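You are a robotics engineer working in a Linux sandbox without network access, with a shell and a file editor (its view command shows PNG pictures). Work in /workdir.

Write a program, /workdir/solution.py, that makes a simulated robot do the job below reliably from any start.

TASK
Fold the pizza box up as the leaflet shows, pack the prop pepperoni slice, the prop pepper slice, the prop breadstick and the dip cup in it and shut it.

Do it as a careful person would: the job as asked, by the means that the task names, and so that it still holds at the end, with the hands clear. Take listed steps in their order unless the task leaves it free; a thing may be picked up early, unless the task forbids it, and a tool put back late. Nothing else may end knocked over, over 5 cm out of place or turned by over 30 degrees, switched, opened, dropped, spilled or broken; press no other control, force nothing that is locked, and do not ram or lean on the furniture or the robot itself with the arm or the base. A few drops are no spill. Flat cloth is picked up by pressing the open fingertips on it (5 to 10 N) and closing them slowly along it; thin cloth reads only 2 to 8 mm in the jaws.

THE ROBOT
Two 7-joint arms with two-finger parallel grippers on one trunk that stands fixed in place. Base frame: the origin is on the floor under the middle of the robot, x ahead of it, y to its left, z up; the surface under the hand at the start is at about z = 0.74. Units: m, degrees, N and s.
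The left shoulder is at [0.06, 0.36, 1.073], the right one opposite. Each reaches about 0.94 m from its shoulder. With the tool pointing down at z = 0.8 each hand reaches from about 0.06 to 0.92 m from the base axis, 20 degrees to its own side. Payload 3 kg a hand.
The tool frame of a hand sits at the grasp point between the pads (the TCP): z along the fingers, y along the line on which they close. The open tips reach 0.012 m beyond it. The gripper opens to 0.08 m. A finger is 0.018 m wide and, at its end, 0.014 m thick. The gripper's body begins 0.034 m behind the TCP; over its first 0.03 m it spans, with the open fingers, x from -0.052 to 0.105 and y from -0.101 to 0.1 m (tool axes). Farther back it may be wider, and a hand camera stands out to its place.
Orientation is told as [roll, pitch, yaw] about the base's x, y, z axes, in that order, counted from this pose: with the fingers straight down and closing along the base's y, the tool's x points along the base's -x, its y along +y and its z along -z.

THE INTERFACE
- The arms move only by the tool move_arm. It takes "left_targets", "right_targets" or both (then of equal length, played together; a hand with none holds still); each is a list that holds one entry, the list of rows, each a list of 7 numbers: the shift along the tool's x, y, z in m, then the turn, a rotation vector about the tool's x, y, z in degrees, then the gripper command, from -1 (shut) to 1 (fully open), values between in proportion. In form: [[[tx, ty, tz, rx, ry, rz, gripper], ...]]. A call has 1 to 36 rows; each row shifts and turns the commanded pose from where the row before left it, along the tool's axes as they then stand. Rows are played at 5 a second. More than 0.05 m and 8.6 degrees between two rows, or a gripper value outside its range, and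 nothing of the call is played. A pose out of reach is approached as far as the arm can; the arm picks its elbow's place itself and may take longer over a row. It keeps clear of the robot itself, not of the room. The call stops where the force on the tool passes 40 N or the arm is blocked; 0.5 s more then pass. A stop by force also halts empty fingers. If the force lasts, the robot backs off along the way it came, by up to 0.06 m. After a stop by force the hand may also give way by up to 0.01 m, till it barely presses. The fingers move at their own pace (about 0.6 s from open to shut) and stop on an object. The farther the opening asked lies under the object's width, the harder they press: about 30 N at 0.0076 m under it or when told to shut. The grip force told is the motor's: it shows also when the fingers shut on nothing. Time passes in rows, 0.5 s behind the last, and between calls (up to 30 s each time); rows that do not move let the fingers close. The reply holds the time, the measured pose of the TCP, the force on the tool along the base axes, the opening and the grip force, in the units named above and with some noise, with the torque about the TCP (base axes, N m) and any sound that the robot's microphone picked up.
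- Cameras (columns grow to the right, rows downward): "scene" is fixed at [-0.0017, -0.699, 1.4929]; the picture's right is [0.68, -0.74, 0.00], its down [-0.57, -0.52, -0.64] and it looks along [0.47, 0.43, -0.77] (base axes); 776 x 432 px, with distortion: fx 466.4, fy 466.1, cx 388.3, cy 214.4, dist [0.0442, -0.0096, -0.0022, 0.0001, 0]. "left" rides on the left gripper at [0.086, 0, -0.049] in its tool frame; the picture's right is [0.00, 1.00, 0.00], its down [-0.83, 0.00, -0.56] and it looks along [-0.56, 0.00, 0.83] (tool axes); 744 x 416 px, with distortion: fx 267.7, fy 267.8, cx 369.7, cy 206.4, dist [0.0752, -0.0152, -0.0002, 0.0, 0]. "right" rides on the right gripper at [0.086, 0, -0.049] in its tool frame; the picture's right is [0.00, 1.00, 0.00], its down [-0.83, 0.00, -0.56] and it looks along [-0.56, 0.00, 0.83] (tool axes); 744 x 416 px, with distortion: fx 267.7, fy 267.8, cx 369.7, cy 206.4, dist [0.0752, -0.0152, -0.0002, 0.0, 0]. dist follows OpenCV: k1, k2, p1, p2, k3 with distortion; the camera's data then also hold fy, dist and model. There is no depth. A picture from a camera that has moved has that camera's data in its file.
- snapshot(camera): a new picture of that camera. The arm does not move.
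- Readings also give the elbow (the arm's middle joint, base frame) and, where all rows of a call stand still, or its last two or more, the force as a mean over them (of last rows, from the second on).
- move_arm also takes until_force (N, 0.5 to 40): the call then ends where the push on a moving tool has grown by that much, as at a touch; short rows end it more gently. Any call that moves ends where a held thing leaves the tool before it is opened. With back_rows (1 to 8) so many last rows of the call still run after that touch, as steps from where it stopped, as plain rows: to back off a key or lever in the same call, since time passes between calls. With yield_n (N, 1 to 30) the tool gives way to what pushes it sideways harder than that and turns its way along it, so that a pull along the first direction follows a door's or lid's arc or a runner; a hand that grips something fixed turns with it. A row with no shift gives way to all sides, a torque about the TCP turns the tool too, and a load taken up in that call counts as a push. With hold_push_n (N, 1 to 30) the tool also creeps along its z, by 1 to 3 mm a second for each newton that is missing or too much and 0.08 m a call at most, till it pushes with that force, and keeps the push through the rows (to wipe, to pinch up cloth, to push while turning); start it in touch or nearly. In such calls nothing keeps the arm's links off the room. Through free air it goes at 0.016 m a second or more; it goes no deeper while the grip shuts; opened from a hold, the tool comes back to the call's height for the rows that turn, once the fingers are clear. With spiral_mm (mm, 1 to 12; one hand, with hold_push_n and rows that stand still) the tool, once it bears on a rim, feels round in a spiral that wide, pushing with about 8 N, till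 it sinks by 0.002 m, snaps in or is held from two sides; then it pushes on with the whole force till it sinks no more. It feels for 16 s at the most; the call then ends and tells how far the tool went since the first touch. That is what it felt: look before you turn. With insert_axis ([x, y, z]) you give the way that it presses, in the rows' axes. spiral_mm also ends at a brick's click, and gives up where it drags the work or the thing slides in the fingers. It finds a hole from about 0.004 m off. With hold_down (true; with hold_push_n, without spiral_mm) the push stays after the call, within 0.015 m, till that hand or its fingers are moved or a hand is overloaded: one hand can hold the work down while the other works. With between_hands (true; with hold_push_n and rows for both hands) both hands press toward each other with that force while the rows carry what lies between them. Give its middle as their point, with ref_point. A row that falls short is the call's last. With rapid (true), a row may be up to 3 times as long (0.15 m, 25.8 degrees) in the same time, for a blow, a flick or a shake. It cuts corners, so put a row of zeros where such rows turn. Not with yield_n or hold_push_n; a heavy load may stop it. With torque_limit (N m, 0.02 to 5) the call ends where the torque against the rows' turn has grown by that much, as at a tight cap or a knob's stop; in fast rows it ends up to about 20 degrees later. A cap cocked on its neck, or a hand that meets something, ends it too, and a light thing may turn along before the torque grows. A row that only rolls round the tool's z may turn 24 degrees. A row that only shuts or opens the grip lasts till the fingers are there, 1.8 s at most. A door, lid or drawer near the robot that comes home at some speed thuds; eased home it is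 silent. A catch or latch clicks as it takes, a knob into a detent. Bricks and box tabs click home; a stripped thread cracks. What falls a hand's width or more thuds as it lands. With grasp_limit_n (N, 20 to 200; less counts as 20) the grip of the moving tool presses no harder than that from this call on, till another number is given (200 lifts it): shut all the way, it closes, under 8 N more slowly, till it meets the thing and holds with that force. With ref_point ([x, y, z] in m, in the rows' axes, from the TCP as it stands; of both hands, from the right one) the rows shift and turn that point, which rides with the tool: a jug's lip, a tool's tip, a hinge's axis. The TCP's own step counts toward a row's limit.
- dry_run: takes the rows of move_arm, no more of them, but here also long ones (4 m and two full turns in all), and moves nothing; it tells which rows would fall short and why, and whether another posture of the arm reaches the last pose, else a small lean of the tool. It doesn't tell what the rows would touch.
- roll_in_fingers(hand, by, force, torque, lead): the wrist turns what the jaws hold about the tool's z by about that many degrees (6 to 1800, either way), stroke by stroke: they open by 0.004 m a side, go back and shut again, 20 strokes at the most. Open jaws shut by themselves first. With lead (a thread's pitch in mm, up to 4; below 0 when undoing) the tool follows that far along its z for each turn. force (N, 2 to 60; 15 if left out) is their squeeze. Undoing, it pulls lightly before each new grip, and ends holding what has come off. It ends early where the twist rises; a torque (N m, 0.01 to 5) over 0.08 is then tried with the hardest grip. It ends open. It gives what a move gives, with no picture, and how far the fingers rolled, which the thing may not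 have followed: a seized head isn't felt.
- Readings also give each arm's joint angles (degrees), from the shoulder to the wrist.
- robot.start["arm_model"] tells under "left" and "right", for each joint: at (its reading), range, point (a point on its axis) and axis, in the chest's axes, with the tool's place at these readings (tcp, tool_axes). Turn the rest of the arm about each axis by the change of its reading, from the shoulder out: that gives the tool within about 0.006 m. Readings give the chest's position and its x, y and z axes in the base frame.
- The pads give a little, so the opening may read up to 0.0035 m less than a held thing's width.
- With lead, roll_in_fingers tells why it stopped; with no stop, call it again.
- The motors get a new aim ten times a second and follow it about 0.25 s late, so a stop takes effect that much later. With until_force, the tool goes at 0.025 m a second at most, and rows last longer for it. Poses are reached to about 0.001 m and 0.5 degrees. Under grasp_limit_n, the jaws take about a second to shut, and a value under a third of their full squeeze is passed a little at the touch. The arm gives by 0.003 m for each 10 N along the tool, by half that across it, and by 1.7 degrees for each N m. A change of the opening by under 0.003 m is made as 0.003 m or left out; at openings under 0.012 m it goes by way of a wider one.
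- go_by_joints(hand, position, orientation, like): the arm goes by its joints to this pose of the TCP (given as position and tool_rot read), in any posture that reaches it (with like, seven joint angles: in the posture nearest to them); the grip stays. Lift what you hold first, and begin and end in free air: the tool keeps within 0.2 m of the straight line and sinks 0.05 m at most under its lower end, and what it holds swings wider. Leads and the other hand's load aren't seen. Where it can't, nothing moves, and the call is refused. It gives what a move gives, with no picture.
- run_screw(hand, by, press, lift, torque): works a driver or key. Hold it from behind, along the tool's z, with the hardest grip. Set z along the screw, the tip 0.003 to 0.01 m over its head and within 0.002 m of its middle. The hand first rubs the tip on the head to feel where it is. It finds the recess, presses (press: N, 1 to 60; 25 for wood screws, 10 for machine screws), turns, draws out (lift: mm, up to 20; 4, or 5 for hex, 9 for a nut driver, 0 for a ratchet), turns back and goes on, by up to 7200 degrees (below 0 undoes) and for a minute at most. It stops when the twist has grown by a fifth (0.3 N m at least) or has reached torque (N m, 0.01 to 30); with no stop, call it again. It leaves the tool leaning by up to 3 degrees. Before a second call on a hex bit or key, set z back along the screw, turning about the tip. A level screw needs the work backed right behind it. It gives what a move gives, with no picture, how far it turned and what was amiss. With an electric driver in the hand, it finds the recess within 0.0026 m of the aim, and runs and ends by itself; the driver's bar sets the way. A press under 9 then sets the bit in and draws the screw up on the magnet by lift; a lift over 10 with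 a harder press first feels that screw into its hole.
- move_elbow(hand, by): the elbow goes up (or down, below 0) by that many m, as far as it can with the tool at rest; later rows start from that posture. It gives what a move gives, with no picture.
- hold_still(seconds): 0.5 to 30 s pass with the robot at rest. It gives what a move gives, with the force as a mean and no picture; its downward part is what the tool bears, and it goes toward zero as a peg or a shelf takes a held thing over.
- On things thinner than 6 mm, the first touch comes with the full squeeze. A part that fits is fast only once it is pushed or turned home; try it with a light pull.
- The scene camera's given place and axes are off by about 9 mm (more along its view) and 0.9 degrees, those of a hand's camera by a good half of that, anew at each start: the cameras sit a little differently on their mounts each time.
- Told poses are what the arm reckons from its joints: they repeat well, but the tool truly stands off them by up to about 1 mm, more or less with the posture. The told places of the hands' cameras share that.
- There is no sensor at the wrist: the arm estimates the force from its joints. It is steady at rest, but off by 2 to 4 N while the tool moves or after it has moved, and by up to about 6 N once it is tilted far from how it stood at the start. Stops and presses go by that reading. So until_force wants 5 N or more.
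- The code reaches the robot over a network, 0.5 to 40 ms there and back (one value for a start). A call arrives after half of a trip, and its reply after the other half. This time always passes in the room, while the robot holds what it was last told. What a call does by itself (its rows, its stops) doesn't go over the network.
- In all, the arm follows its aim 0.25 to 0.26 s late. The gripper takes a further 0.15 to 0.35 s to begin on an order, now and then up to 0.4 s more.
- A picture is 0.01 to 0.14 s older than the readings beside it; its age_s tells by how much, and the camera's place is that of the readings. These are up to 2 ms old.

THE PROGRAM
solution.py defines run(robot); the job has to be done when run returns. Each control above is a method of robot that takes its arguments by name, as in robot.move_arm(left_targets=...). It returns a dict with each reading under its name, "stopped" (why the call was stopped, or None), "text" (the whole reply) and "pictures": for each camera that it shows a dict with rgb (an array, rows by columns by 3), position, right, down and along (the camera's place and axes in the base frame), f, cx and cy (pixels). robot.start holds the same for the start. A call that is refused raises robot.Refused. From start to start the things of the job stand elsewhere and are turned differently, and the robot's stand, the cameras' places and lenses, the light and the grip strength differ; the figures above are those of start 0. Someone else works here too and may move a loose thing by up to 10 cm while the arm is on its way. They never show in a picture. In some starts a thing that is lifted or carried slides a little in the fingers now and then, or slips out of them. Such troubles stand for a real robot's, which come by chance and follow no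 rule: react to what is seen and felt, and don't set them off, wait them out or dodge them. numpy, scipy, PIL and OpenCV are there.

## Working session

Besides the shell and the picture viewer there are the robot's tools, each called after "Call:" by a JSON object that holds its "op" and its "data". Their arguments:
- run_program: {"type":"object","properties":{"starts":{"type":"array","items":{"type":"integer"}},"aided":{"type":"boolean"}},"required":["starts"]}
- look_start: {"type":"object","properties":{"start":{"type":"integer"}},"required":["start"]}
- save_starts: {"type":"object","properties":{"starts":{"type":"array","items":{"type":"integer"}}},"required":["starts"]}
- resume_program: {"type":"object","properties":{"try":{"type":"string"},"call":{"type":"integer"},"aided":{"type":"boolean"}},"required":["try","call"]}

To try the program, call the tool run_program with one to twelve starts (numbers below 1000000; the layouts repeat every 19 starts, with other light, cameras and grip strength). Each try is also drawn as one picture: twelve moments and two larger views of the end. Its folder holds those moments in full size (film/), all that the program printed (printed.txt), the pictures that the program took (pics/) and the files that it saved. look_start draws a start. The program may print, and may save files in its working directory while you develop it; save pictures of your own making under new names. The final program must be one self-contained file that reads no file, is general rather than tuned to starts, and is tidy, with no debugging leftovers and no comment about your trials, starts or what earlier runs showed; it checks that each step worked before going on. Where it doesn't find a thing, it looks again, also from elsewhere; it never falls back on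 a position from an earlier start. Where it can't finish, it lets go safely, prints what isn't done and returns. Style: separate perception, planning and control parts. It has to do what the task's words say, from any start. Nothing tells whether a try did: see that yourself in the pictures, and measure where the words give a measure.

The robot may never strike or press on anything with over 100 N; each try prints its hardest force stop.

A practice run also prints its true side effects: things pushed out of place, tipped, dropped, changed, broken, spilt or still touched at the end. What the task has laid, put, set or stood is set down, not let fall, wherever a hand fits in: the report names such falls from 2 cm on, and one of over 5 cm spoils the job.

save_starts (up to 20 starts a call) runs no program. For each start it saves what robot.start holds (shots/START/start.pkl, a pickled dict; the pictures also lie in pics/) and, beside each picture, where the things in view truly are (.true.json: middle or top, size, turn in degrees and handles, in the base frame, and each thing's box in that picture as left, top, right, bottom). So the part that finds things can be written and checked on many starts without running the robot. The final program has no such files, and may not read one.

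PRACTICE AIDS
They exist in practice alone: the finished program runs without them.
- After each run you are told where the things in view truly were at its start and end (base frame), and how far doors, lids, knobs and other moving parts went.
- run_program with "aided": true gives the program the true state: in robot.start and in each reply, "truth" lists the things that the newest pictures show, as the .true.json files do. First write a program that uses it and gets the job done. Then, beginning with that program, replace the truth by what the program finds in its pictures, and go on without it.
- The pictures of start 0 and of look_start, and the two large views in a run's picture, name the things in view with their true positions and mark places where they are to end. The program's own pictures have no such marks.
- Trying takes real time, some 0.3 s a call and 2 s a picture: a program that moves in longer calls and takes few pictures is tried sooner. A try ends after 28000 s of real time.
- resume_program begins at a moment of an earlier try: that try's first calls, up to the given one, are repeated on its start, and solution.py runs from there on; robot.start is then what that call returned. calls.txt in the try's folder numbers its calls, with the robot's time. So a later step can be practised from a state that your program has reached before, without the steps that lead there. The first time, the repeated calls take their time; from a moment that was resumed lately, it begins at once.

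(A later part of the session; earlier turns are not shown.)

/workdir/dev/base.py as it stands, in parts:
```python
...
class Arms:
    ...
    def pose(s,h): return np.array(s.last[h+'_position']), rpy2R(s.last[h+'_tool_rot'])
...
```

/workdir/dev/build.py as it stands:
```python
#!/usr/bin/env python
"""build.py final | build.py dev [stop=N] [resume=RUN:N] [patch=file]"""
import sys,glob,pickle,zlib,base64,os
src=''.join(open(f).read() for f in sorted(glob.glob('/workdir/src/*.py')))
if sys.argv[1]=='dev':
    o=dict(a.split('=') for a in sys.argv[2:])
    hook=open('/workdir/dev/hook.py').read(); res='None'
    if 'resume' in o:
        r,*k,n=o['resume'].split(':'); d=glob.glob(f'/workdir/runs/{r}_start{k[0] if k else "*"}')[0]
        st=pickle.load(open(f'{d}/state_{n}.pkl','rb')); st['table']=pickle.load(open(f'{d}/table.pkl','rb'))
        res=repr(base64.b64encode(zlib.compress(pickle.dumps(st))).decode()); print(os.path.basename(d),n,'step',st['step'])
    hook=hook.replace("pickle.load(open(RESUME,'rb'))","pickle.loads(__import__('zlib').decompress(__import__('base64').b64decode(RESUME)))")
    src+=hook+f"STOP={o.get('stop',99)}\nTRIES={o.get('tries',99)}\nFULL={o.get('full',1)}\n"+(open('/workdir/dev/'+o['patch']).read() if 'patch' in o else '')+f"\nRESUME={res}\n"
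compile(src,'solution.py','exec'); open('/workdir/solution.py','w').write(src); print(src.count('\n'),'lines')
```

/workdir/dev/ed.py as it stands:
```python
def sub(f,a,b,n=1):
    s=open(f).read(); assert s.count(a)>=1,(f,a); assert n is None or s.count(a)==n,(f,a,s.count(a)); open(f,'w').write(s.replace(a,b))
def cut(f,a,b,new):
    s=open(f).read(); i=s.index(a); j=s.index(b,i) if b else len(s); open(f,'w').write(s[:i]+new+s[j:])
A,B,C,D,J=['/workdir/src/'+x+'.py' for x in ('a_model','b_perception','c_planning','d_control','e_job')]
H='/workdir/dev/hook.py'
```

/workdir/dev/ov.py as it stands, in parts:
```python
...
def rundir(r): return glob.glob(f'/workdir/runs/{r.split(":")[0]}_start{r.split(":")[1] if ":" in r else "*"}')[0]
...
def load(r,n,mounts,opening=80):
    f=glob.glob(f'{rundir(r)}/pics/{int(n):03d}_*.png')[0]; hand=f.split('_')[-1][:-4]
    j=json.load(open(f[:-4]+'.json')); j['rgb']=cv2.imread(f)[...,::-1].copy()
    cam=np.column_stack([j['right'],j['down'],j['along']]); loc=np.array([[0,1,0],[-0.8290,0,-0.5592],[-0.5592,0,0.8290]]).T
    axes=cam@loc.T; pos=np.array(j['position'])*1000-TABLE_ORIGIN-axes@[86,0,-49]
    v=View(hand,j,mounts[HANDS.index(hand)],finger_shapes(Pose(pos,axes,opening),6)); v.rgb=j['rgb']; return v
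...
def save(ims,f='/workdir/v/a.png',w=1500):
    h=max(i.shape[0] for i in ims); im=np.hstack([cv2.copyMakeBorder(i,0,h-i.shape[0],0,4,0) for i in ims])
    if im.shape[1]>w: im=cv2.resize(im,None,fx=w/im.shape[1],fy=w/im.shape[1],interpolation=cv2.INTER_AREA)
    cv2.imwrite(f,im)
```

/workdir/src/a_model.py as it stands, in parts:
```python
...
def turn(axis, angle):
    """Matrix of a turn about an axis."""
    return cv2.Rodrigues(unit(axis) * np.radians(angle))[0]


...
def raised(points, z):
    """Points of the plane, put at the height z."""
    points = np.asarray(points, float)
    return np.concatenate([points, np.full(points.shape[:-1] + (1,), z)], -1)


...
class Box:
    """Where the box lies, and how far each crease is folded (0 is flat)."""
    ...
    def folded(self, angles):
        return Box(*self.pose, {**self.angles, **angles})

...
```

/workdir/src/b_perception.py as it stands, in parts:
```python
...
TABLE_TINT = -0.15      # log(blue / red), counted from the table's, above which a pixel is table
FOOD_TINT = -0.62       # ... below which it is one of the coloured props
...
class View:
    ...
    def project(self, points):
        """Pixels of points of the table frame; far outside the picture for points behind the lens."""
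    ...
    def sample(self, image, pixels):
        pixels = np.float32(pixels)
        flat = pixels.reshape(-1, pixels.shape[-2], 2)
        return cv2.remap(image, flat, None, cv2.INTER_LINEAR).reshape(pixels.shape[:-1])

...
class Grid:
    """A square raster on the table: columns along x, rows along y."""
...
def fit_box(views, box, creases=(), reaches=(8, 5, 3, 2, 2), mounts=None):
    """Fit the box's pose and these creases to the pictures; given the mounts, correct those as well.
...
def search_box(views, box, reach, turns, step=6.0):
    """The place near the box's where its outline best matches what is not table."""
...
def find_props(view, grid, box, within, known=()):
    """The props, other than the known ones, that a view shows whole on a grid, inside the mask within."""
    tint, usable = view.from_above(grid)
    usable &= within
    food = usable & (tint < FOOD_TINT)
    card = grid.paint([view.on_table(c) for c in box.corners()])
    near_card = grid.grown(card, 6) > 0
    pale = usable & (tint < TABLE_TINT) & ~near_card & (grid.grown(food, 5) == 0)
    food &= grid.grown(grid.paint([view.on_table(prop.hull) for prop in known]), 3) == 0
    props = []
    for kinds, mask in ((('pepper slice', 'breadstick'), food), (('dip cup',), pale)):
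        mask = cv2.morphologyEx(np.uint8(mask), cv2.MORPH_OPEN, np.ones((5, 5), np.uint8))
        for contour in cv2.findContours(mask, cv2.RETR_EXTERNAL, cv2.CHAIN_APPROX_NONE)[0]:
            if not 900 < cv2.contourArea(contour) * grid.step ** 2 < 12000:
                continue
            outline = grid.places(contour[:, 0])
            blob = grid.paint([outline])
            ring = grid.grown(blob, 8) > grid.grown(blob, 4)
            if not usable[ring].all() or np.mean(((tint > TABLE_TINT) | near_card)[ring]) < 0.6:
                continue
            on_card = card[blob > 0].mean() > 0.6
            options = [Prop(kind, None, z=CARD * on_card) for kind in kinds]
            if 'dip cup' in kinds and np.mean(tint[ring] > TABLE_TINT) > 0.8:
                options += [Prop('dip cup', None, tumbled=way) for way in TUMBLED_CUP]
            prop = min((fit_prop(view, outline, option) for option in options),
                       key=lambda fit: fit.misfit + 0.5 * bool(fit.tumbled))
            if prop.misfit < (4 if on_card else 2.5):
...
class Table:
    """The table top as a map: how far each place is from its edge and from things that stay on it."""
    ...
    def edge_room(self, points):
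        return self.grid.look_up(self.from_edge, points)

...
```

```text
truly, at the start (base frame, m): pizza box middle [0.685, -0.244, 0.741], turned 178.0 degrees; prop pepperoni slice middle [0.575, 0.172, 0.751], turned 49.0 degrees; pizza box inside top [0.684, -0.246, 0.743], turned 178.0 degrees; prop pepper slice middle [0.8, 0.257, 0.751], turned 114.0 degrees; prop breadstick middle [0.674, 0.01, 0.751], turned -90.0 degrees; dip cup middle [0.775, 0.165, 0.753], turned -28.0 degrees; pizza box right side middle [0.567, -0.24, 0.741], turned to 0.0 degrees (shut 90.0, open 0.0); pizza box right back ear middle [0.563, -0.362, 0.741], turned to 0.0 degrees (shut 90.0, open 0.0); pizza box right front ear middle [0.572, -0.118, 0.741], turned to -0.0 degrees (shut 90.0, open 0.0); pizza box back wall middle [0.68, -0.366, 0.741], turned to -0.0 degrees (shut 90.0, open 0.0); pizza box front wall middle [0.689, -0.122, 0.741], turned to -0.0 degrees (shut 90.0, open 0.0); pizza box wall top middle [0.69, -0.093, 0.741], turned to -0.0 degrees (shut 90.0, open 0.0); pizza box right lid wing middle [0.569, -0.483, 0.741], turned to 0.0 degrees (shut 90.0, open 0.0); pizza box inner wall middle [0.691, -0.064, 0.741], turned to 0.0 degrees (shut 90.0, open 0.0); pizza box left side middle [0.802, -0.248, 0.741], turned to 0.0 degrees (shut 90.0, open 0.0); pizza box lid middle [0.676, -0.483, 0.741], turned to 0.0 degrees (shut 90.0, open 0.0)
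truly, at the end (base frame, m): pizza box wall top middle [0.491, 0.182, 0.793], turned to 84.1 degrees (shut 90.0, open 0.0); pizza box right front ear middle [0.428, 0.181, 0.767], turned to 89.6 degrees (shut 90.0, open 0.0); pizza box front wall middle [0.491, 0.186, 0.767], turned to 89.5 degrees (shut 90.0, open 0.0); pizza box inner wall middle [0.491, 0.178, 0.768], turned to 95.1 degrees (shut 90.0, open 0.0); pizza box lid flap middle [0.491, 0.175, 0.765], turned to 87.4 degrees (shut 90.0, open 0.0); pizza box lid middle [0.492, 0.083, 0.789], turned to 92.7 degrees (shut 90.0, open 0.0); pizza box right lid wing middle [0.407, 0.085, 0.769], turned to 94.7 degrees (shut 90.0, open 0.0); pizza box right side middle [0.4, 0.087, 0.767], turned to 89.5 degrees (shut 90.0, open 0.0); pizza box left side middle [0.584, 0.09, 0.767], turned to 89.5 degrees (shut 90.0, open 0.0); pizza box right back ear middle [0.43, -0.006, 0.767], turned to 89.6 degrees (shut 90.0, open 0.0); pizza box back wall middle [0.494, -0.008, 0.767], turned to 89.4 degrees (shut 90.0, open 0.0)
truly, parts that move: pizza box right side turns from 90 (shut) to 0 (open) degrees: 0 at the start, 0 to 142.5 on the way, 89.5 at the end; pizza box right back ear turns from 90 (shut) to 0 (open) degrees: 0 at the start, -17.6 to 148.9 on the way, 89.6 at the end; pizza box right front ear turns from 90 (shut) to 0 (open) degrees: -0 at the start, -17.6 to 150.1 on the way, 89.6 at the end; pizza box back wall turns from 90 (shut) to 0 (open) degrees: -0 at the start, -0.9 to 90.5 on the way, 89.4 at the end; pizza box front wall turns from 90 (shut) to 0 (open) degrees: -0 at the start, -0 to 91.2 on the way, 89.5 at the end; pizza box wall top turns from 90 (shut) to 0 (open) degrees: -0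 at the start, -0 to 97.7 on the way, 84.1 at the end; pizza box right lid wing turns from 90 (shut) to 0 (open) degrees: 0 at the start, 0 to 158.9 on the way, 94.7 at the end; pizza box inner wall turns from 90 (shut) to 0 (open) degrees: 0 at the start, 0 to 109.3 on the way, 95.1 at the end
The box is folded, packed and shut.

start 107: the program ran to its end; ended at 961 s after 525 calls; force stops 0; side effects: none; picture: runs/099_start107/film.png
truly, at the start (base frame, m): pizza box middle [0.569, -0.284, 0.741], turned 141.0 degrees; prop pepperoni slice middle [0.519, 0.084, 0.751], turned 74.0 degrees; pizza box inside top [0.568, -0.286, 0.743], turned 141.0 degrees; prop pepper slice middle [0.689, -0.009, 0.751], turned -73.0 degrees; prop breadstick middle [0.794, 0.099, 0.751], turned -15.0 degrees; dip cup middle [0.591, 0.23, 0.753], turned -57.0 degrees; pizza box right back ear middle [0.401, -0.306, 0.741], turned to 0.0 degrees (shut 90.0, open 0.0); pizza box right side middle [0.477, -0.211, 0.741], turned to 0.0 degrees (shut 90.0, open 0.0); pizza box back wall middle [0.492, -0.379, 0.741], turned to -0.0 degrees (shut 90.0, open 0.0); pizza box right lid wing middle [0.333, -0.406, 0.741], turned to 0.0 degrees (shut 90.0, open 0.0); pizza box lid middle [0.419, -0.471, 0.741], turned to 0.0 degrees (shut 90.0, open 0.0); pizza box left back ear middle [0.584, -0.452, 0.741], turned to 0.0 degrees (shut 90.0, open 0.0); pizza box right front ear middle [0.554, -0.115, 0.741], turned to -0.0 degrees (shut 90.0, open 0.0); pizza box left side middle [0.66, -0.358, 0.741], turned to 0.0 degrees (shut 90.0, open 0.0); pizza box front wall middle [0.645, -0.189, 0.741], turned to -0.0 degrees (shut 90.0, open 0.0); pizza box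 wall top middle [0.663, -0.166, 0.741], turned to -0.0 degrees (shut 90.0, open 0.0)
truly, at the end (base frame, m): pizza box wall top middle [0.485, 0.185, 0.793], turned to 83.2 degrees (shut 90.0, open 0.0); pizza box right front ear middle [0.423, 0.184, 0.767], turned to 89.6 degrees (shut 90.0, open 0.0); pizza box front wall middle [0.485, 0.188, 0.767], turned to 89.5 degrees (shut 90.0, open 0.0); pizza box inner wall middle [0.485, 0.181, 0.768], turned to 95.9 degrees (shut 90.0, open 0.0); pizza box lid flap middle [0.485, 0.178, 0.765], turned to 88.0 degrees (shut 90.0, open 0.0); pizza box lid middle [0.487, 0.086, 0.789], turned to 92.2 degrees (shut 90.0, open 0.0); pizza box right lid wing middle [0.402, 0.087, 0.769], turned to 95.3 degrees (shut 90.0, open 0.0); pizza box right side middle [0.395, 0.089, 0.767], turned to 89.8 degrees (shut 90.0, open 0.0); pizza box left side middle [0.579, 0.094, 0.767], turned to 89.5 degrees (shut 90.0, open 0.0); pizza box right back ear middle [0.426, -0.003, 0.767], turned to 89.6 degrees (shut 90.0, open 0.0); pizza box back wall middle [0.489, -0.005, 0.767], turned to 89.9 degrees (shut 90.0, open 0.0)
truly, parts that move: pizza box right back ear turns from 90 (shut) to 0 (open) degrees: 0 at the start, -18.4 to 150 on the way, 89.6 at the end; pizza box right side turns from 90 (shut) to 0 (open) degrees: 0 at the start, -0.1 to 142.8 on the way, 89.8 at the end; pizza box back wall turns from 90 (shut) to 0 (open) degrees: -0 at the start, -0.7 to 90.5 on the way, 89.9 at the end; pizza box right lid wing turns from 90 (shut) to 0 (open) degrees: 0 at the start, -0.1 to 159.9 on the way, 95.3 at the end; pizza box lid turns from 90 (shut) to 0 (open) degrees: 0 at the start, -1.6 to 92.2 on the way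, 92.2 at the end; pizza box left back ear turns from 90 (shut) to 0 (open) degrees: 0 at the start, -27.9 to 148.3 on the way, 89.6 at the end; pizza box right front ear turns from 90 (shut) to 0 (open) degrees: -0 at the start, -18.5 to 150.3 on the way, 89.6 at the end; pizza box left side turns from 90 (shut) to 0 (open) degrees: 0 at the start, -0.1 to 146.2 on the way, 89.5 at the end
The box is folded, packed and shut.

start 108: the program ran to its end; ended at 908 s after 486 calls; force stops 0; side effects: none; picture: runs/099_start108/film.png
truly, at the start (base frame, m): pizza box middle [0.43, -0.162, 0.741], turned -170.0 degrees; prop pepperoni slice middle [0.478, 0.301, 0.751], turned 151.0 degrees; pizza box inside top [0.431, -0.164, 0.743], turned -170.0 degrees; prop pepper slice middle [0.555, 0.113, 0.751], turned 15.0 degrees; prop breadstick middle [0.75, 0.205, 0.751], turned 164.0 degrees; dip cup middle [0.747, 0.051, 0.753], turned -28.0 degrees; pizza box left back ear middle [0.566, -0.263, 0.741], turned to 0.0 degrees (shut 90.0, open 0.0); leaflet middle [0.806, -0.277, 0.873], turned -97.0 degrees; pizza box left side middle [0.546, -0.142, 0.741], turned to 0.0 degrees (shut 90.0, open 0.0); pizza box back wall middle [0.451, -0.282, 0.741], turned to -0.0 degrees (shut 90.0, open 0.0); pizza box left lid wing middle [0.576, -0.384, 0.741], turned to 0.0 degrees (shut 90.0, open 0.0); pizza box lid middle [0.47, -0.398, 0.741], turned to 0.0 degrees (shut 90.0, open 0.0); pizza box left front ear middle [0.526, -0.022, 0.741], turned to -0.0 degrees (shut 90.0, open 0.0); pizza box right back ear middle [0.335, -0.301, 0.741], turned to 0.0 degrees (shut 90.0, open 0.0); pizza box inner wall middle [0.401, 0.015, 0.741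], turned to 0.0 degrees (shut 90.0, open 0.0); pizza box front wall middle [0.41, -0.041, 0.741], turned to -0.0 degrees (shut 90.0, open 0.0)
truly, at the end (base frame, m): pizza box wall top middle [0.443, 0.187, 0.793], turned to 84.0 degrees (shut 90.0, open 0.0); pizza box right front ear middle [0.38, 0.186, 0.767], turned to 89.6 degrees (shut 90.0, open 0.0); pizza box front wall middle [0.443, 0.19, 0.767], turned to 89.5 degrees (shut 90.0, open 0.0); pizza box inner wall middle [0.443, 0.183, 0.768], turned to 95.1 degrees (shut 90.0, open 0.0); pizza box lid flap middle [0.443, 0.18, 0.765], turned to 88.1 degrees (shut 90.0, open 0.0); pizza box lid middle [0.444, 0.088, 0.789], turned to 92.1 degrees (shut 90.0, open 0.0); pizza box right lid wing middle [0.359, 0.09, 0.769], turned to 95.5 degrees (shut 90.0, open 0.0); pizza box right side middle [0.352, 0.092, 0.767], turned to 89.8 degrees (shut 90.0, open 0.0); pizza box left lid wing middle [0.53, 0.092, 0.769], turned to 93.3 degrees (shut 90.0, open 0.0); pizza box left side middle [0.536, 0.095, 0.767], turned to 89.5 degrees (shut 90.0, open 0.0); pizza box right back ear middle [0.382, -0.001, 0.767], turned to 89.6 degrees (shut 90.0, open 0.0); pizza box back wall middle [0.446, -0.003, 0.767], turned to 89.9 degrees (shut 90.0, open 0.0)
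truly, parts that move: pizza box left back ear turns from 90 (shut) to 0 (open) degrees: 0 at the start, -27.9 to 149.7 on the way, 89.6 at the end; pizza box left side turns from 90 (shut) to 0 (open) degrees: 0 at the start, 0 to 146.7 on the way, 89.5 at the end; pizza box back wall turns from 90 (shut) to 0 (open) degrees: -0 at the start, -0.9 to 90.5 on the way, 89.9 at the end; pizza box left lid wing turns from 90 (shut) to 0 (open) degrees: 0 at the start, 0 to 156.6 on the way, 93.3 at the end; pizza box lid turns from 90 (shut) to 0 (open) degrees: 0 at the start, -1.6 to 92.1 on the way, 92.1 at the end; pizza box left front ear turns from 90 (shut) to 0 (open) degrees: -0 at the start, -27.9 to 150.3 on the way, 89.6 at the end; pizza box right back ear turns from 90 (shut) to 0 (open) degrees: 0 at the start, -15.7 to 149.9 on the way, 89.6 at the end; pizza box inner wall turns from 90 (shut) to 0 (open) degrees: 0 at the start, 0 to 109.6 on the way, 95.1 at the end
clear the props away: stopped in row 1 (left hand): the held thing left the tool; the commanded pose is now the measured one
The box is folded, packed and shut.

start 109: the program ran to its end; ended at 949 s after 514 calls; force stops 0; side effects: none; picture: runs/099_start109/film.png
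truly, at the start (base frame, m): pizza box middle [0.553, -0.274, 0.741], turned -169.0 degrees; prop pepperoni slice middle [0.317, 0.085, 0.751], turned 62.0 degrees; pizza box inside top [0.553, -0.276, 0.743], turned -169.0 degrees; prop pepper slice middle [0.488, 0.118, 0.751], turned -142.0 degrees; prop breadstick middle [0.586, -0.015, 0.751], turned 108.0 degrees; dip cup middle [0.635, 0.218, 0.753], turned 138.0 degrees; pizza box back wall middle [0.577, -0.394, 0.741], turned to -0.0 degrees (shut 90.0, open 0.0); pizza box left side middle [0.668, -0.25, 0.741], turned to 0.0 degrees (shut 90.0, open 0.0); pizza box left back ear middle [0.692, -0.37, 0.741], turned to 0.0 degrees (shut 90.0, open 0.0); pizza box right side middle [0.438, -0.297, 0.741], turned to 0.0 degrees (shut 90.0, open 0.0); pizza box right back ear middle [0.462, -0.416, 0.741], turned to 0.0 degrees (shut 90.0, open 0.0); pizza box lid middle [0.6, -0.508, 0.741], turned to 0.0 degrees (shut 90.0, open 0.0); leaflet middle [0.842, -0.34, 0.873], turned -87.0 degrees; pizza box front wall middle [0.528, -0.154, 0.741], turned to -0.0 degrees (shut 90.0, open 0.0); pizza box left lid wing middle [0.706, -0.49, 0.741], turned to 0.0 degrees (shut 90.0, open 0.0); pizza box left front ear middle [0.643, -0.13, 0.741], turned to -0.0 degrees (shut 90.0, open 0.0)
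truly, at the end (base frame, m): pizza box middle [0.489, 0.098, 0.741], turned -178.0 degrees; pizza box wall top middle [0.485, 0.191, 0.793], turned to 85.6 degrees (shut 90.0, open 0.0); pizza box right front ear middle [0.423, 0.188, 0.767], turned to 89.6 degrees (shut 90.0, open 0.0); pizza box front wall middle [0.485, 0.195, 0.767], turned to 89.5 degrees (shut 90.0, open 0.0); pizza box inner wall middle [0.486, 0.187, 0.768], turned to 93.5 degrees (shut 90.0, open 0.0); pizza box lid flap middle [0.486, 0.183, 0.765], turned to 85.9 degrees (shut 90.0, open 0.0); pizza box lid middle [0.49, 0.091, 0.789], turned to 94.0 degrees (shut 90.0, open 0.0); pizza box right side middle [0.398, 0.094, 0.767], turned to 89.6 degrees (shut 90.0, open 0.0); pizza box right lid wing middle [0.404, 0.09, 0.769], turned to 94.4 degrees (shut 90.0, open 0.0); pizza box left side middle [0.581, 0.102, 0.767], turned to 89.6 degrees (shut 90.0, open 0.0); pizza box right back ear middle [0.43, 0.002, 0.767], turned to 89.5 degrees (shut 90.0, open 0.0); pizza box back wall middle [0.494, 0.0, 0.767], turned to 88.0 degrees (shut 90.0, open 0.0)
truly, parts that move: pizza box back wall turns from 90 (shut) to 0 (open) degrees: -0 at the start, -0.8 to 90.5 on the way, 88 at the end; pizza box left side turns from 90 (shut) to 0 (open) degrees: 0 at the start, 0 to 146.8 on the way, 89.6 at the end; pizza box left back ear turns from 90 (shut) to 0 (open) degrees: 0 at the start, -27.9 to 150.7 on the way, 89.4 at the end; pizza box right side turns from 90 (shut) to 0 (open) degrees: 0 at the start, 0 to 142.9 on the way, 89.6 at the end; pizza box right back ear turns from 90 (shut) to 0 (open) degrees: 0 at the start, -18.8 to 152.4 on the way, 89.5 at the end; pizza box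 lid turns from 90 (shut) to 0 (open) degrees: 0 at the start, -1.6 to 94 on the way, 94 at the end; pizza box front wall turns from 90 (shut) to 0 (open) degrees: -0 at the start, -0.1 to 91 on the way, 89.5 at the end; pizza box left lid wing turns from 90 (shut) to 0 (open) degrees: 0 at the start, 0 to 157.4 on the way, 93.7 at the end
The box is folded, packed and shut.

start 110: the program ran to its end; ended at 925 s after 499 calls; force stops 0; side effects: none; picture: runs/099_start110/film.png
truly, at the start (base frame, m): pizza box middle [0.593, -0.225, 0.741], turned 178.0 degrees; prop pepperoni slice middle [0.707, 0.267, 0.751], turned -113.0 degrees; pizza box inside top [0.593, -0.226, 0.743], turned 178.0 degrees; prop pepper slice middle [0.648, 0.044, 0.751], turned 78.0 degrees; prop breadstick middle [0.488, 0.052, 0.751], turned -5.0 degrees; dip cup middle [0.633, 0.162, 0.753], turned 42.0 degrees; pizza box right side middle [0.475, -0.221, 0.741], turned to 0.0 degrees (shut 90.0, open 0.0); pizza box right front ear middle [0.48, -0.098, 0.741], turned to -0.0 degrees (shut 90.0, open 0.0); pizza box front wall middle [0.596, -0.102, 0.741], turned to -0.0 degrees (shut 90.0, open 0.0); pizza box right back ear middle [0.472, -0.343, 0.741], turned to 0.0 degrees (shut 90.0, open 0.0); pizza box wall top middle [0.597, -0.074, 0.741], turned to -0.0 degrees (shut 90.0, open 0.0); pizza box inner wall middle [0.598, -0.045, 0.741], turned to 0.0 degrees (shut 90.0, open 0.0); pizza box back wall middle [0.589, -0.347, 0.741], turned to -0.0 degrees (shut 90.0, open 0.0); pizza box left side middle [0.71, -0.228, 0.741], turned to 0.0 degrees (shut 90.0, open 0.0); pizza box left front ear middle [0.713, -0.106, 0.741], turned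 to -0.0 degrees (shut 90.0, open 0.0); pizza box left back ear middle [0.706, -0.35, 0.741], turned to 0.0 degrees (shut 90.0, open 0.0)
truly, at the end (base frame, m): pizza box wall top middle [0.487, 0.186, 0.793], turned to 84.8 degrees (shut 90.0, open 0.0); pizza box front wall middle [0.487, 0.189, 0.767], turned to 89.5 degrees (shut 90.0, open 0.0); pizza box inner wall middle [0.487, 0.182, 0.768], turned to 94.4 degrees (shut 90.0, open 0.0); pizza box lid flap middle [0.487, 0.179, 0.765], turned to 88.1 degrees (shut 90.0, open 0.0); pizza box lid middle [0.49, 0.087, 0.789], turned to 92.1 degrees (shut 90.0, open 0.0); pizza box right lid wing middle [0.405, 0.087, 0.769], turned to 95.9 degrees (shut 90.0, open 0.0); pizza box right side middle [0.398, 0.089, 0.767], turned to 89.6 degrees (shut 90.0, open 0.0); pizza box left side middle [0.582, 0.096, 0.767], turned to 89.5 degrees (shut 90.0, open 0.0); pizza box right back ear middle [0.43, -0.003, 0.767], turned to 89.6 degrees (shut 90.0, open 0.0); pizza box back wall middle [0.493, -0.004, 0.767], turned to 89.9 degrees (shut 90.0, open 0.0)
truly, parts that move: pizza box right side turns from 90 (shut) to 0 (open) degrees: 0 at the start, 0 to 144.3 on the way, 89.6 at the end; pizza box right front ear turns from 90 (shut) to 0 (open) degrees: -0 at the start, -22.6 to 147.8 on the way, 89.6 at the end; pizza box front wall turns from 90 (shut) to 0 (open) degrees: -0 at the start, -0 to 91.2 on the way, 89.5 at the end; pizza box right back ear turns from 90 (shut) to 0 (open) degrees: 0 at the start, -22.5 to 149.8 on the way, 89.6 at the end; pizza box wall top turns from 90 (shut) to 0 (open) degrees: -0 at the start, -0 to 98.1 on the way, 84.8 at the end; pizza box inner wall turns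 from 90 (shut) to 0 (open) degrees: 0 at the start, 0 to 106.2 on the way, 94.4 at the end; pizza box back wall turns from 90 (shut) to 0 (open) degrees: -0 at the start, -0.9 to 90.5 on the way, 89.9 at the end; pizza box left side turns from 90 (shut) to 0 (open) degrees: 0 at the start, -0.1 to 146.7 on the way, 89.5 at the end
The box is folded, packed and shut.

start 111: the program ran to its end; ended at 980 s after 526 calls; force stops 0; side effects: none; picture: runs/099_start111/film.png
truly, at the start (base frame, m): pizza box middle [0.546, -0.208, 0.741], turned 133.0 degrees; prop pepperoni slice middle [0.568, 0.071, 0.751], turned -172.0 degrees; pizza box inside top [0.545, -0.209, 0.743], turned 133.0 degrees; prop pepper slice middle [0.686, 0.042, 0.751], turned -131.0 degrees; prop breadstick middle [0.728, 0.142, 0.751], turned -50.0 degrees; dip cup middle [0.404, -0.006, 0.753], turned 176.0 degrees; pizza box back wall middle [0.456, -0.291, 0.741], turned to -0.0 degrees (shut 90.0, open 0.0); pizza box right back ear middle [0.377, -0.205, 0.741], turned to 0.0 degrees (shut 90.0, open 0.0); pizza box lid middle [0.371, -0.371, 0.741], turned to 0.0 degrees (shut 90.0, open 0.0); pizza box left back ear middle [0.537, -0.376, 0.741], turned to 0.0 degrees (shut 90.0, open 0.0); pizza box right lid wing middle [0.295, -0.295, 0.741], turned to 0.0 degrees (shut 90.0, open 0.0); pizza box right side middle [0.466, -0.122, 0.741], turned to 0.0 degrees (shut 90.0, open 0.0); pizza box left lid wing middle [0.441, -0.451, 0.741], turned to 0.0 degrees (shut 90.0, open 0.0); pizza box right front ear middle [0.556, -0.038, 0.741], turned to -0.0 degrees (shut 90.0, open 0.0); pizza box left side middle [0.626, -0.293, 0.741], turned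 to 0.0 degrees (shut 90.0, open 0.0); pizza box lid flap middle [0.289, -0.447, 0.741], turned to 0.0 degrees (shut 90.0, open 0.0)
truly, at the end (base frame, m): pizza box wall top middle [0.485, 0.187, 0.793], turned to 84.1 degrees (shut 90.0, open 0.0); pizza box right front ear middle [0.423, 0.184, 0.767], turned to 89.6 degrees (shut 90.0, open 0.0); pizza box front wall middle [0.485, 0.19, 0.767], turned to 89.5 degrees (shut 90.0, open 0.0); pizza box inner wall middle [0.485, 0.183, 0.768], turned to 95.0 degrees (shut 90.0, open 0.0); pizza box lid flap middle [0.485, 0.18, 0.765], turned to 88.1 degrees (shut 90.0, open 0.0); pizza box lid middle [0.489, 0.088, 0.789], turned to 92.1 degrees (shut 90.0, open 0.0); pizza box right lid wing middle [0.404, 0.087, 0.769], turned to 94.4 degrees (shut 90.0, open 0.0); pizza box right side middle [0.397, 0.09, 0.767], turned to 89.5 degrees (shut 90.0, open 0.0); pizza box left side middle [0.581, 0.097, 0.767], turned to 89.5 degrees (shut 90.0, open 0.0); pizza box right back ear middle [0.43, -0.003, 0.767], turned to 89.6 degrees (shut 90.0, open 0.0); pizza box back wall middle [0.493, -0.003, 0.767], turned to 89.9 degrees (shut 90.0, open 0.0)
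truly, parts that move: pizza box back wall turns from 90 (shut) to 0 (open) degrees: -0 at the start, -0.7 to 90.5 on the way, 89.9 at the end; pizza box right back ear turns from 90 (shut) to 0 (open) degrees: 0 at the start, -17.1 to 151.2 on the way, 89.6 at the end; pizza box lid turns from 90 (shut) to 0 (open) degrees: 0 at the start, -1.7 to 92.1 on the way, 92.1 at the end; pizza box left back ear turns from 90 (shut) to 0 (open) degrees: 0 at the start, -27.9 to 150.6 on the way, 89.6 at the end; pizza box right lid wing turns from 90 (shut) to 0 (open) degrees: 0 at the start, -0.1 to 158.5 on the way, 94.4 at the end; pizza box right side turns from 90 (shut) to 0 (open) degrees: 0 at the start, 0 to 142.3 on the way, 89.5 at the end; pizza box left lid wing turns from 90 (shut) to 0 (open) degrees: 0 at the start, 0 to 158.2 on the way, 94.3 at the end; pizza box right front ear turns from 90 (shut) to 0 (open) degrees: -0 at the start, -17.2 to 148.8 on the way, 89.6 at the end
The box is folded, packed and shut.
```

```bash
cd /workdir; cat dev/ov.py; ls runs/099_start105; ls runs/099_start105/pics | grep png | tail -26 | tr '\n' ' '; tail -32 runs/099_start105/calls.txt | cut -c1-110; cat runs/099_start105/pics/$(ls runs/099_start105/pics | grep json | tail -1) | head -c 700
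```

```text
"""ov.py RUN STATE pic... : load views, helper for overlays"""
import sys,glob,json,pickle,cv2,numpy as np
G={}
exec(''.join(open(f).read() for f in sorted(glob.glob('/workdir/src/*.py'))),G); globals().update({k:v for k,v in G.items() if not k.startswith('__')})
np.set_printoptions(precision=1,suppress=True,linewidth=200)
def rundir(r): return glob.glob(f'/workdir/runs/{r.split(":")[0]}_start{r.split(":")[1] if ":" in r else "*"}')[0]
def state(r,n):
    st=pickle.load(open(f'{rundir(r)}/state_{n}.pkl','rb')); st['box']=Box(*st['pose'],st['angles']); return st
def table(r):
    t=Table.__new__(Table); t.__dict__.update(pickle.load(open(f'{rundir(r)}/table.pkl','rb'))); t.grid=Grid((550,-100),800,4.0); return t
def load(r,n,mounts,opening=80):
    f=glob.glob(f'{rundir(r)}/pics/{int(n):03d}_*.png')[0]; hand=f.split('_')[-1][:-4]
    j=json.load(open(f[:-4]+'.json')); j['rgb']=cv2.imread(f)[...,::-1].copy()
    cam=np.column_stack([j['right'],j['down'],j['along']]); loc=np.array([[0,1,0],[-0.8290,0,-0.5592],[-0.5592,0,0.8290]]).T
    axes=cam@loc.T; pos=np.array(j['position'])*1000-TABLE_ORIGIN-axes@[86,0,-49]
    v=View(hand,j,mounts[HANDS.index(hand)],finger_shapes(Pose(pos,axes,opening),6)); v.rgb=j['rgb']; return v
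def overlay(v,box,scale=3,crop=None,reach=2.5):
    im=cv2.resize(v.rgb[...,::-1],None,fx=scale,fy=scale,interpolation=cv2.INTER_CUBIC)
    e=EDGES.visible(v,box)
    if e:
        off,found=measure_edges(v,e,reach)
        for p,f,o in zip(e.pixels,found,off): cv2.circle(im,tuple(np.int32((p+0.5)*scale)),1,(0,200,0) if f and abs(o)<1.3 else (0,0,255),-1)
        if crop is None:
            lo,hi=e.pixels.min(0)-12,e.pixels.max(0)+12; crop=(*np.maximum(lo,0),*hi)
    if crop is not None:
        a=np.int32(np.array(crop)*scale); im=im[a[1]:a[3],a[0]:a[2]]
    return im
def save(ims,f='/workdir/v/a.png',w=1500):
    h=max(i.shape[0] for i in ims); im=np.hstack([cv2.copyMakeBorder(i,0,h-i.shape[0],0,4,0) for i in ims])
    if im.shape[1]>w: im=cv2.resize(im,None,fx=w/im.shape[1],fy=w/im.shape[1],interpolation=cv2.INTER_AREA)
    cv2.imwrite(f,im)
calls.txt
film
film.png
pics
printed.txt
solution.py
462_left.png 463_right.png 466_left.png 482_left.png 483_right.png 486_left.png 490_left.png 491_right.png 495_left.png 496_right.png 501_left.png 502_right.png 506_left.png 507_right.png 511_left.png 512_right.png 516_left.png 517_right.png 521_left.png 522_right.png 529_left.png 530_right.png 535_left.png 536_right.png 540_left.png 541_right.png 461 837.5 s move_arm
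462 838.6 s move_arm
463 841.3 s move_arm
464 841.3 s snapshot
465 841.4 s snapshot
466 842.1 s move_arm
467 843.0 s move_arm
468 845.9 s move_arm
469 845.9 s snapshot
470 846.0 s snapshot
471 847.3 s move_arm
472 848.2 s move_arm
473 853.3 s move_arm
474 854.9 s go_by_joints
475 856.8 s go_by_joints
476 856.8 s snapshot
477 856.8 s snapshot
478 857.5 s move_arm
479 858.7 s move_arm
480 861.6 s move_arm
481 863.0 s go_by_joints
482 863.0 s snapshot
483 863.1 s snapshot
484 863.8 s move_arm
485 864.7 s move_arm
486 867.6 s move_arm
487 867.6 s snapshot
488 867.7 s snapshot
489 869.8 s move_arm
490 870.9 s move_arm
491 872.6 s move_arm
492 873.8 s move_arm
{"position": [0.602, -0.2735, 1.1164], "right": [-0.2527, -0.9675, 0.004], "down": [-0.7968, 0.2105, 0.5664], "along": [-0.5489, 0.14, -0.8242], "f": 267.7, "cx": 369.7, "cy": 206.4, "fy": 267.8, "dist": [0.0752, -0.0152, -0.0002, 0.0, 0], "model": "radial", "age_s": 0.02}
```

```bash
cd /workdir; cat > dev/t105.py <<'E'
import sys; sys.path.insert(0,'/workdir/dev')
from ov import *
box=Box(449,93,1).folded({'front wall':89.5,'wall top':85,'inner wall':94,'near wall':89.5,'far wall':89,'near front ear':89.5,'far front ear':89.5,'near back ear':87,'far back ear':87,'back wall':40,'lid':11,'flap':78,'near wing':95,'far wing':95})
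m=np.zeros((2,6)); ims=[]
for n in (482,486,490,495,501,506,511,516):
    v=load('099:105',n,m); grid=Grid((650,200),260,1.2)
    ps=find_props(v,grid,box,np.ones(grid.shape,bool))
    out=[]
    for p in ps:
        s=f'{p.kind} {p.pose} mf{p.misfit:.1f}'
        if 'slice' in p.kind:
            t=np.array([(x,y,16) for x in np.arange(-20,21,1.) for y in np.arange(-29,30,1.)]); px=v.project(t@turn(Z,p.pose[2]).T+raised(p.pose[:2],0))
            s+=' g'+str(np.round(np.percentile(v.sample(v.greenness,px),[8,25,92]),2).tolist())
        out.append(s)
    print(n,out)
    if n in (482,486): ims.append(v.rgb[...,::-1])
save(ims)
E
python dev/t105.py
```

```text
482 ['pepperoni slice [647.1 256.9 181.7] mf0.9 g[-1.1, -0.94, -0.31]', 'pepper slice [756.9 245.4 179.3] mf1.0 g[-0.41, -0.25, -0.12]']
486 ['pepperoni slice [644.6 257.7 181.1] mf0.4 g[-0.87, -0.81, -0.34]', 'pepper slice [755.8 245.7 179.3] mf0.5 g[-0.46, -0.39, 0.09]', 'breadstick [679.  147.9 161.6] mf0.7', 'dip cup [711.1  37.3   0. ] mf0.5']
490 []
495 ['pepperoni slice [647.1 256.    1.2] mf1.1 g[-1.02, -0.85, -0.3]', 'pepper slice [759.3 243.6 182.2] mf1.5 g[-0.34, -0.21, -0.12]', 'breadstick [678.4 143.6 161.9] mf0.8']
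501 ['pepperoni slice [644.  257.5 180.7] mf0.4 g[-1.01, -0.93, -0.26]', 'pepper slice [755.5 246.  179.4] mf0.5 g[-0.31, -0.23, -0.07]', 'breadstick [677.7 145.9 -17.5] mf0.6', 'dip cup [710.4  34.   46.2] mf0.6']
506 []
511 ['pepperoni slice [645.9 257.4   1.4] mf0.9 g[-1.06, -0.89, -0.31]', 'pepper slice [756.3 246.5 179.7] mf1.0 g[-0.37, -0.23, -0.15]']
516 ['pepperoni slice [643.  258.4 180.7] mf0.6 g[-0.98, -0.85, -0.29]', 'pepper slice [754.3 246.7 178.7] mf0.8 g[-0.32, -0.22, -0.11]', 'breadstick [676.7 148.5 161. ] mf0.9', 'dip cup [709.5  35.8  97.8] mf0.6']
```

View /workdir/v/a.png

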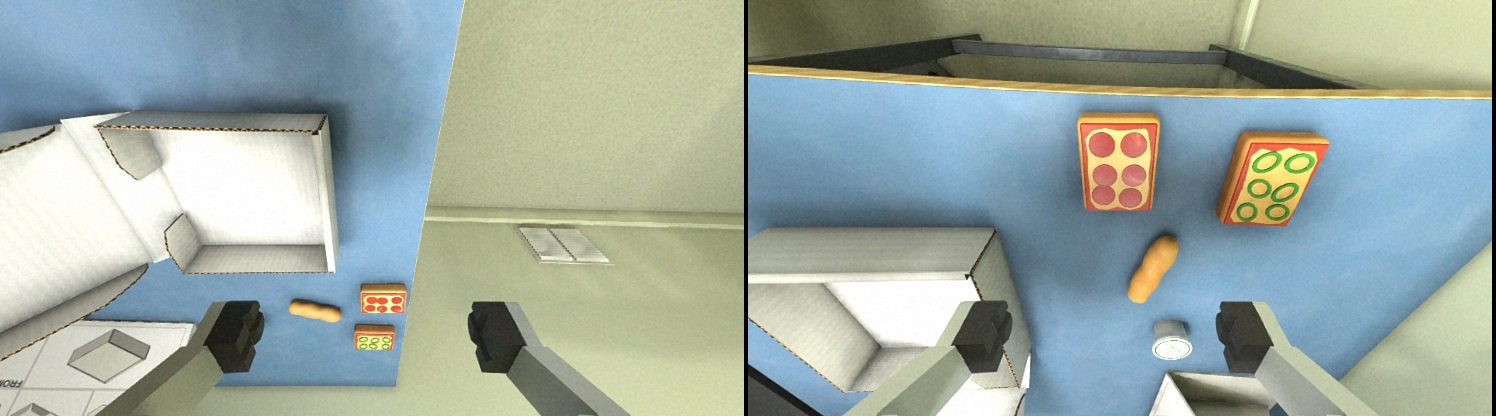

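```bash
cd /workdir; cat >> dev/ov.py <<'E'
def pics(r): return sorted(int(f.split('/')[-1].split('_')[0]) for f in glob.glob(rundir(r)+'/pics/*.png') if 'scene' not in f and not f.split('/')[-1].startswith('000'))
def survey(r):
    m=np.zeros((2,6)); views=[load(r,n,m,0 if i<2 else 80) for i,n in enumerate(pics(r)[:6])]
    box=search_box(views,Box(550,-150,0),400,range(-180,180,6)); box,share=fit_box(views,box,reaches=(16,10,6,4,3,2),mounts=m)
    return m,box,Table(views,box),views
E
cat > dev/t105.py <<'E'
import sys; sys.path.insert(0,'/workdir/dev')
from ov import *
m,b0,t,views=survey('099:105'); print(b0.pose,[float(t.edge_room(np.array([647.,y]))) for y in (262,299,310)])
box=Box(449,93,1).folded({'front wall':89.5,'wall top':85,'inner wall':94,'near wall':89.5,'far wall':89,'near front ear':89.5,'far front ear':89.5,'near back ear':87,'far back ear':87,'back wall':40,'lid':11,'flap':78,'near wing':95,'far wing':95})
for n in (482,486,495,501,511,516):
    v=load('099:105',n,m); grid=Grid((650,200),260,1.2)
    print(n,[f'{p.kind} {p.pose} {p.misfit:.1f}' for p in find_props(v,grid,box,t.edge_room(grid.points)>4) if p.pose[1]>200])
E
python dev/t105.py; python - <<'E'
import sys; sys.path.insert(0,'/workdir/dev')
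from ed import *
sub(B,'''    usable &= within
    food = usable & (tint < FOOD_TINT)
''','''    food = usable & within & (tint < FOOD_TINT)
''')
sub(B,"pale = usable & (tint < TABLE_TINT)","pale = usable & within & (tint < TABLE_TINT)")
sub(B,"np.mean(((tint > TABLE_TINT) | near_card)[ring]) < 0.6","np.mean((within & ((tint > TABLE_TINT) | near_card))[ring]) < 0.6")
E
echo after; python dev/t105.py; awk 'length>120{print FILENAME":"FNR": "length}' src/*.py
```

```text
[ 466.  -334.2    1.9] [48.0, 8.0, 0.0]
482 ['pepper slice [762.6 250.4 179.4] 0.6']
486 ['pepper slice [760.2 248.6 180. ] 0.5']
495 ['pepper slice [763.2 249.    2.2] 1.5']
501 ['pepper slice [759.6 249.2 180. ] 0.5']
511 ['pepper slice [760.8 250.  180.2] 0.8']
516 ['pepper slice [759.7 248.4 179.3] 0.7']
after
[ 466.  -334.2    1.9] [48.0, 8.0, 0.0]
482 ['pepperoni slice [650.  261.4 181.7] 0.6', 'pepper slice [762.6 250.4 179.4] 0.6']
486 ['pepperoni slice [647.1 260.1 181.2] 0.4', 'pepper slice [760.2 248.6 180. ] 0.5']
495 ['pepperoni slice [648.8 261.1   1.4] 0.8', 'pepper slice [763.2 249.    2.2] 1.5']
501 ['pepperoni slice [647.1 260.4 181.2] 0.3', 'pepper slice [759.6 249.2 180. ] 0.5']
511 ['pepperoni slice [648.  260.6 181.3] 0.7', 'pepper slice [760.8 250.  180.2] 0.8']
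516 ['pepperoni slice [647.  259.8   0.7] 0.4', 'pepper slice [759.7 248.4 179.3] 0.7']
```

```bash
cd /workdir; cat > dev/packed.py <<'E'
"""packed.py RUN : the tray in the last look before the lid is shut, for each start"""
import sys; sys.path.insert(0,'/workdir/dev')
from ov import *
run=sys.argv[1]; tiles=[]
for d in sorted(glob.glob(f'/workdir/runs/{run}_start*')):
    s=d.split('start')[-1]
    if 'packed and shut' not in open(d+'/printed.txt').read(): continue
    v=load(f'{run}:{s}',pics(f'{run}:{s}')[-8],np.zeros((2,6)))
    im=cv2.resize(v.rgb[90:330,150:400,::-1],(330,317),interpolation=cv2.INTER_CUBIC)
    cv2.putText(im,s,(5,22),0,0.8,(0,0,255),2); tiles.append(im)
while len(tiles)%4: tiles.append(0*tiles[0])
cv2.imwrite('/workdir/v/a.png',np.vstack([np.hstack(tiles[i:i+4]) for i in range(0,len(tiles),4)]))
E
python dev/packed.py 099; grep -n "force" runs/099_start105/calls.txt | head -3
```

```text
(no output)
```

View /workdir/v/a.png

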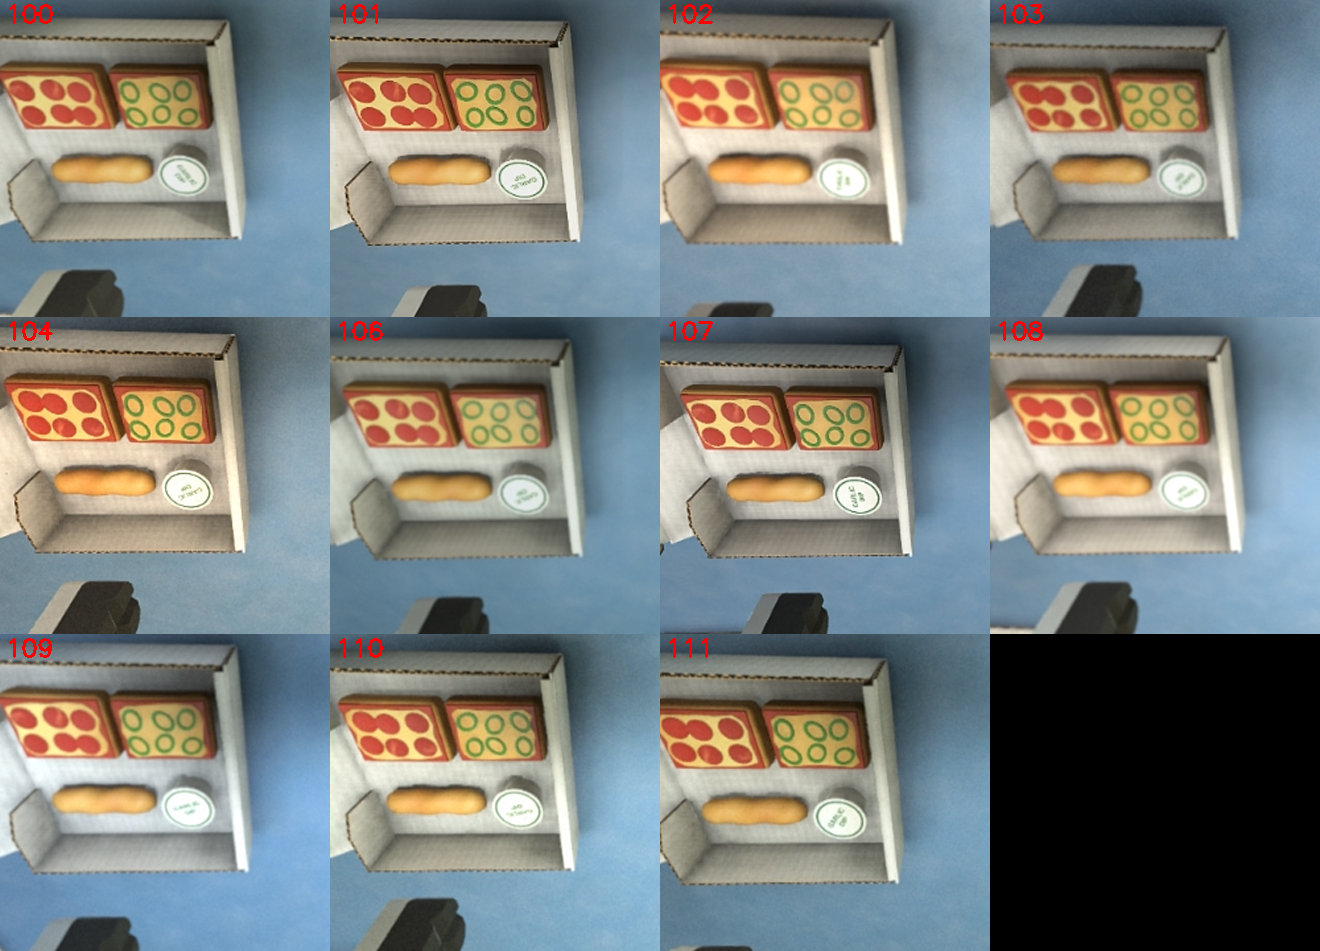

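```bash
cd /workdir && python dev/lint.py; python dev/build.py final && cp solution.py dev/final_100.py && diff dev/final_099.py solution.py; wc -l solution.py; python -c "import ast;ast.parse(open('/workdir/solution.py').read())"; grep -n "open(\|pickle\|truth\|imwrite" solution.py | head
```

```text
unused def run
undefined set()
1974 lines
577,578c577
<     usable &= within
<     food = usable & (tint < FOOD_TINT)
---
>     food = usable & within & (tint < FOOD_TINT)
581c580
<     pale = usable & (tint < TABLE_TINT) & ~near_card & (grid.grown(food, 5) == 0)
---
>     pale = usable & within & (tint < TABLE_TINT) & ~near_card & (grid.grown(food, 5) == 0)
592c591
<             if not usable[ring].all() or np.mean(((tint > TABLE_TINT) | near_card)[ring]) < 0.6:
---
>             if not usable[ring].all() or np.mean((within & ((tint > TABLE_TINT) | near_card))[ring]) < 0.6:
1974 solution.py
```

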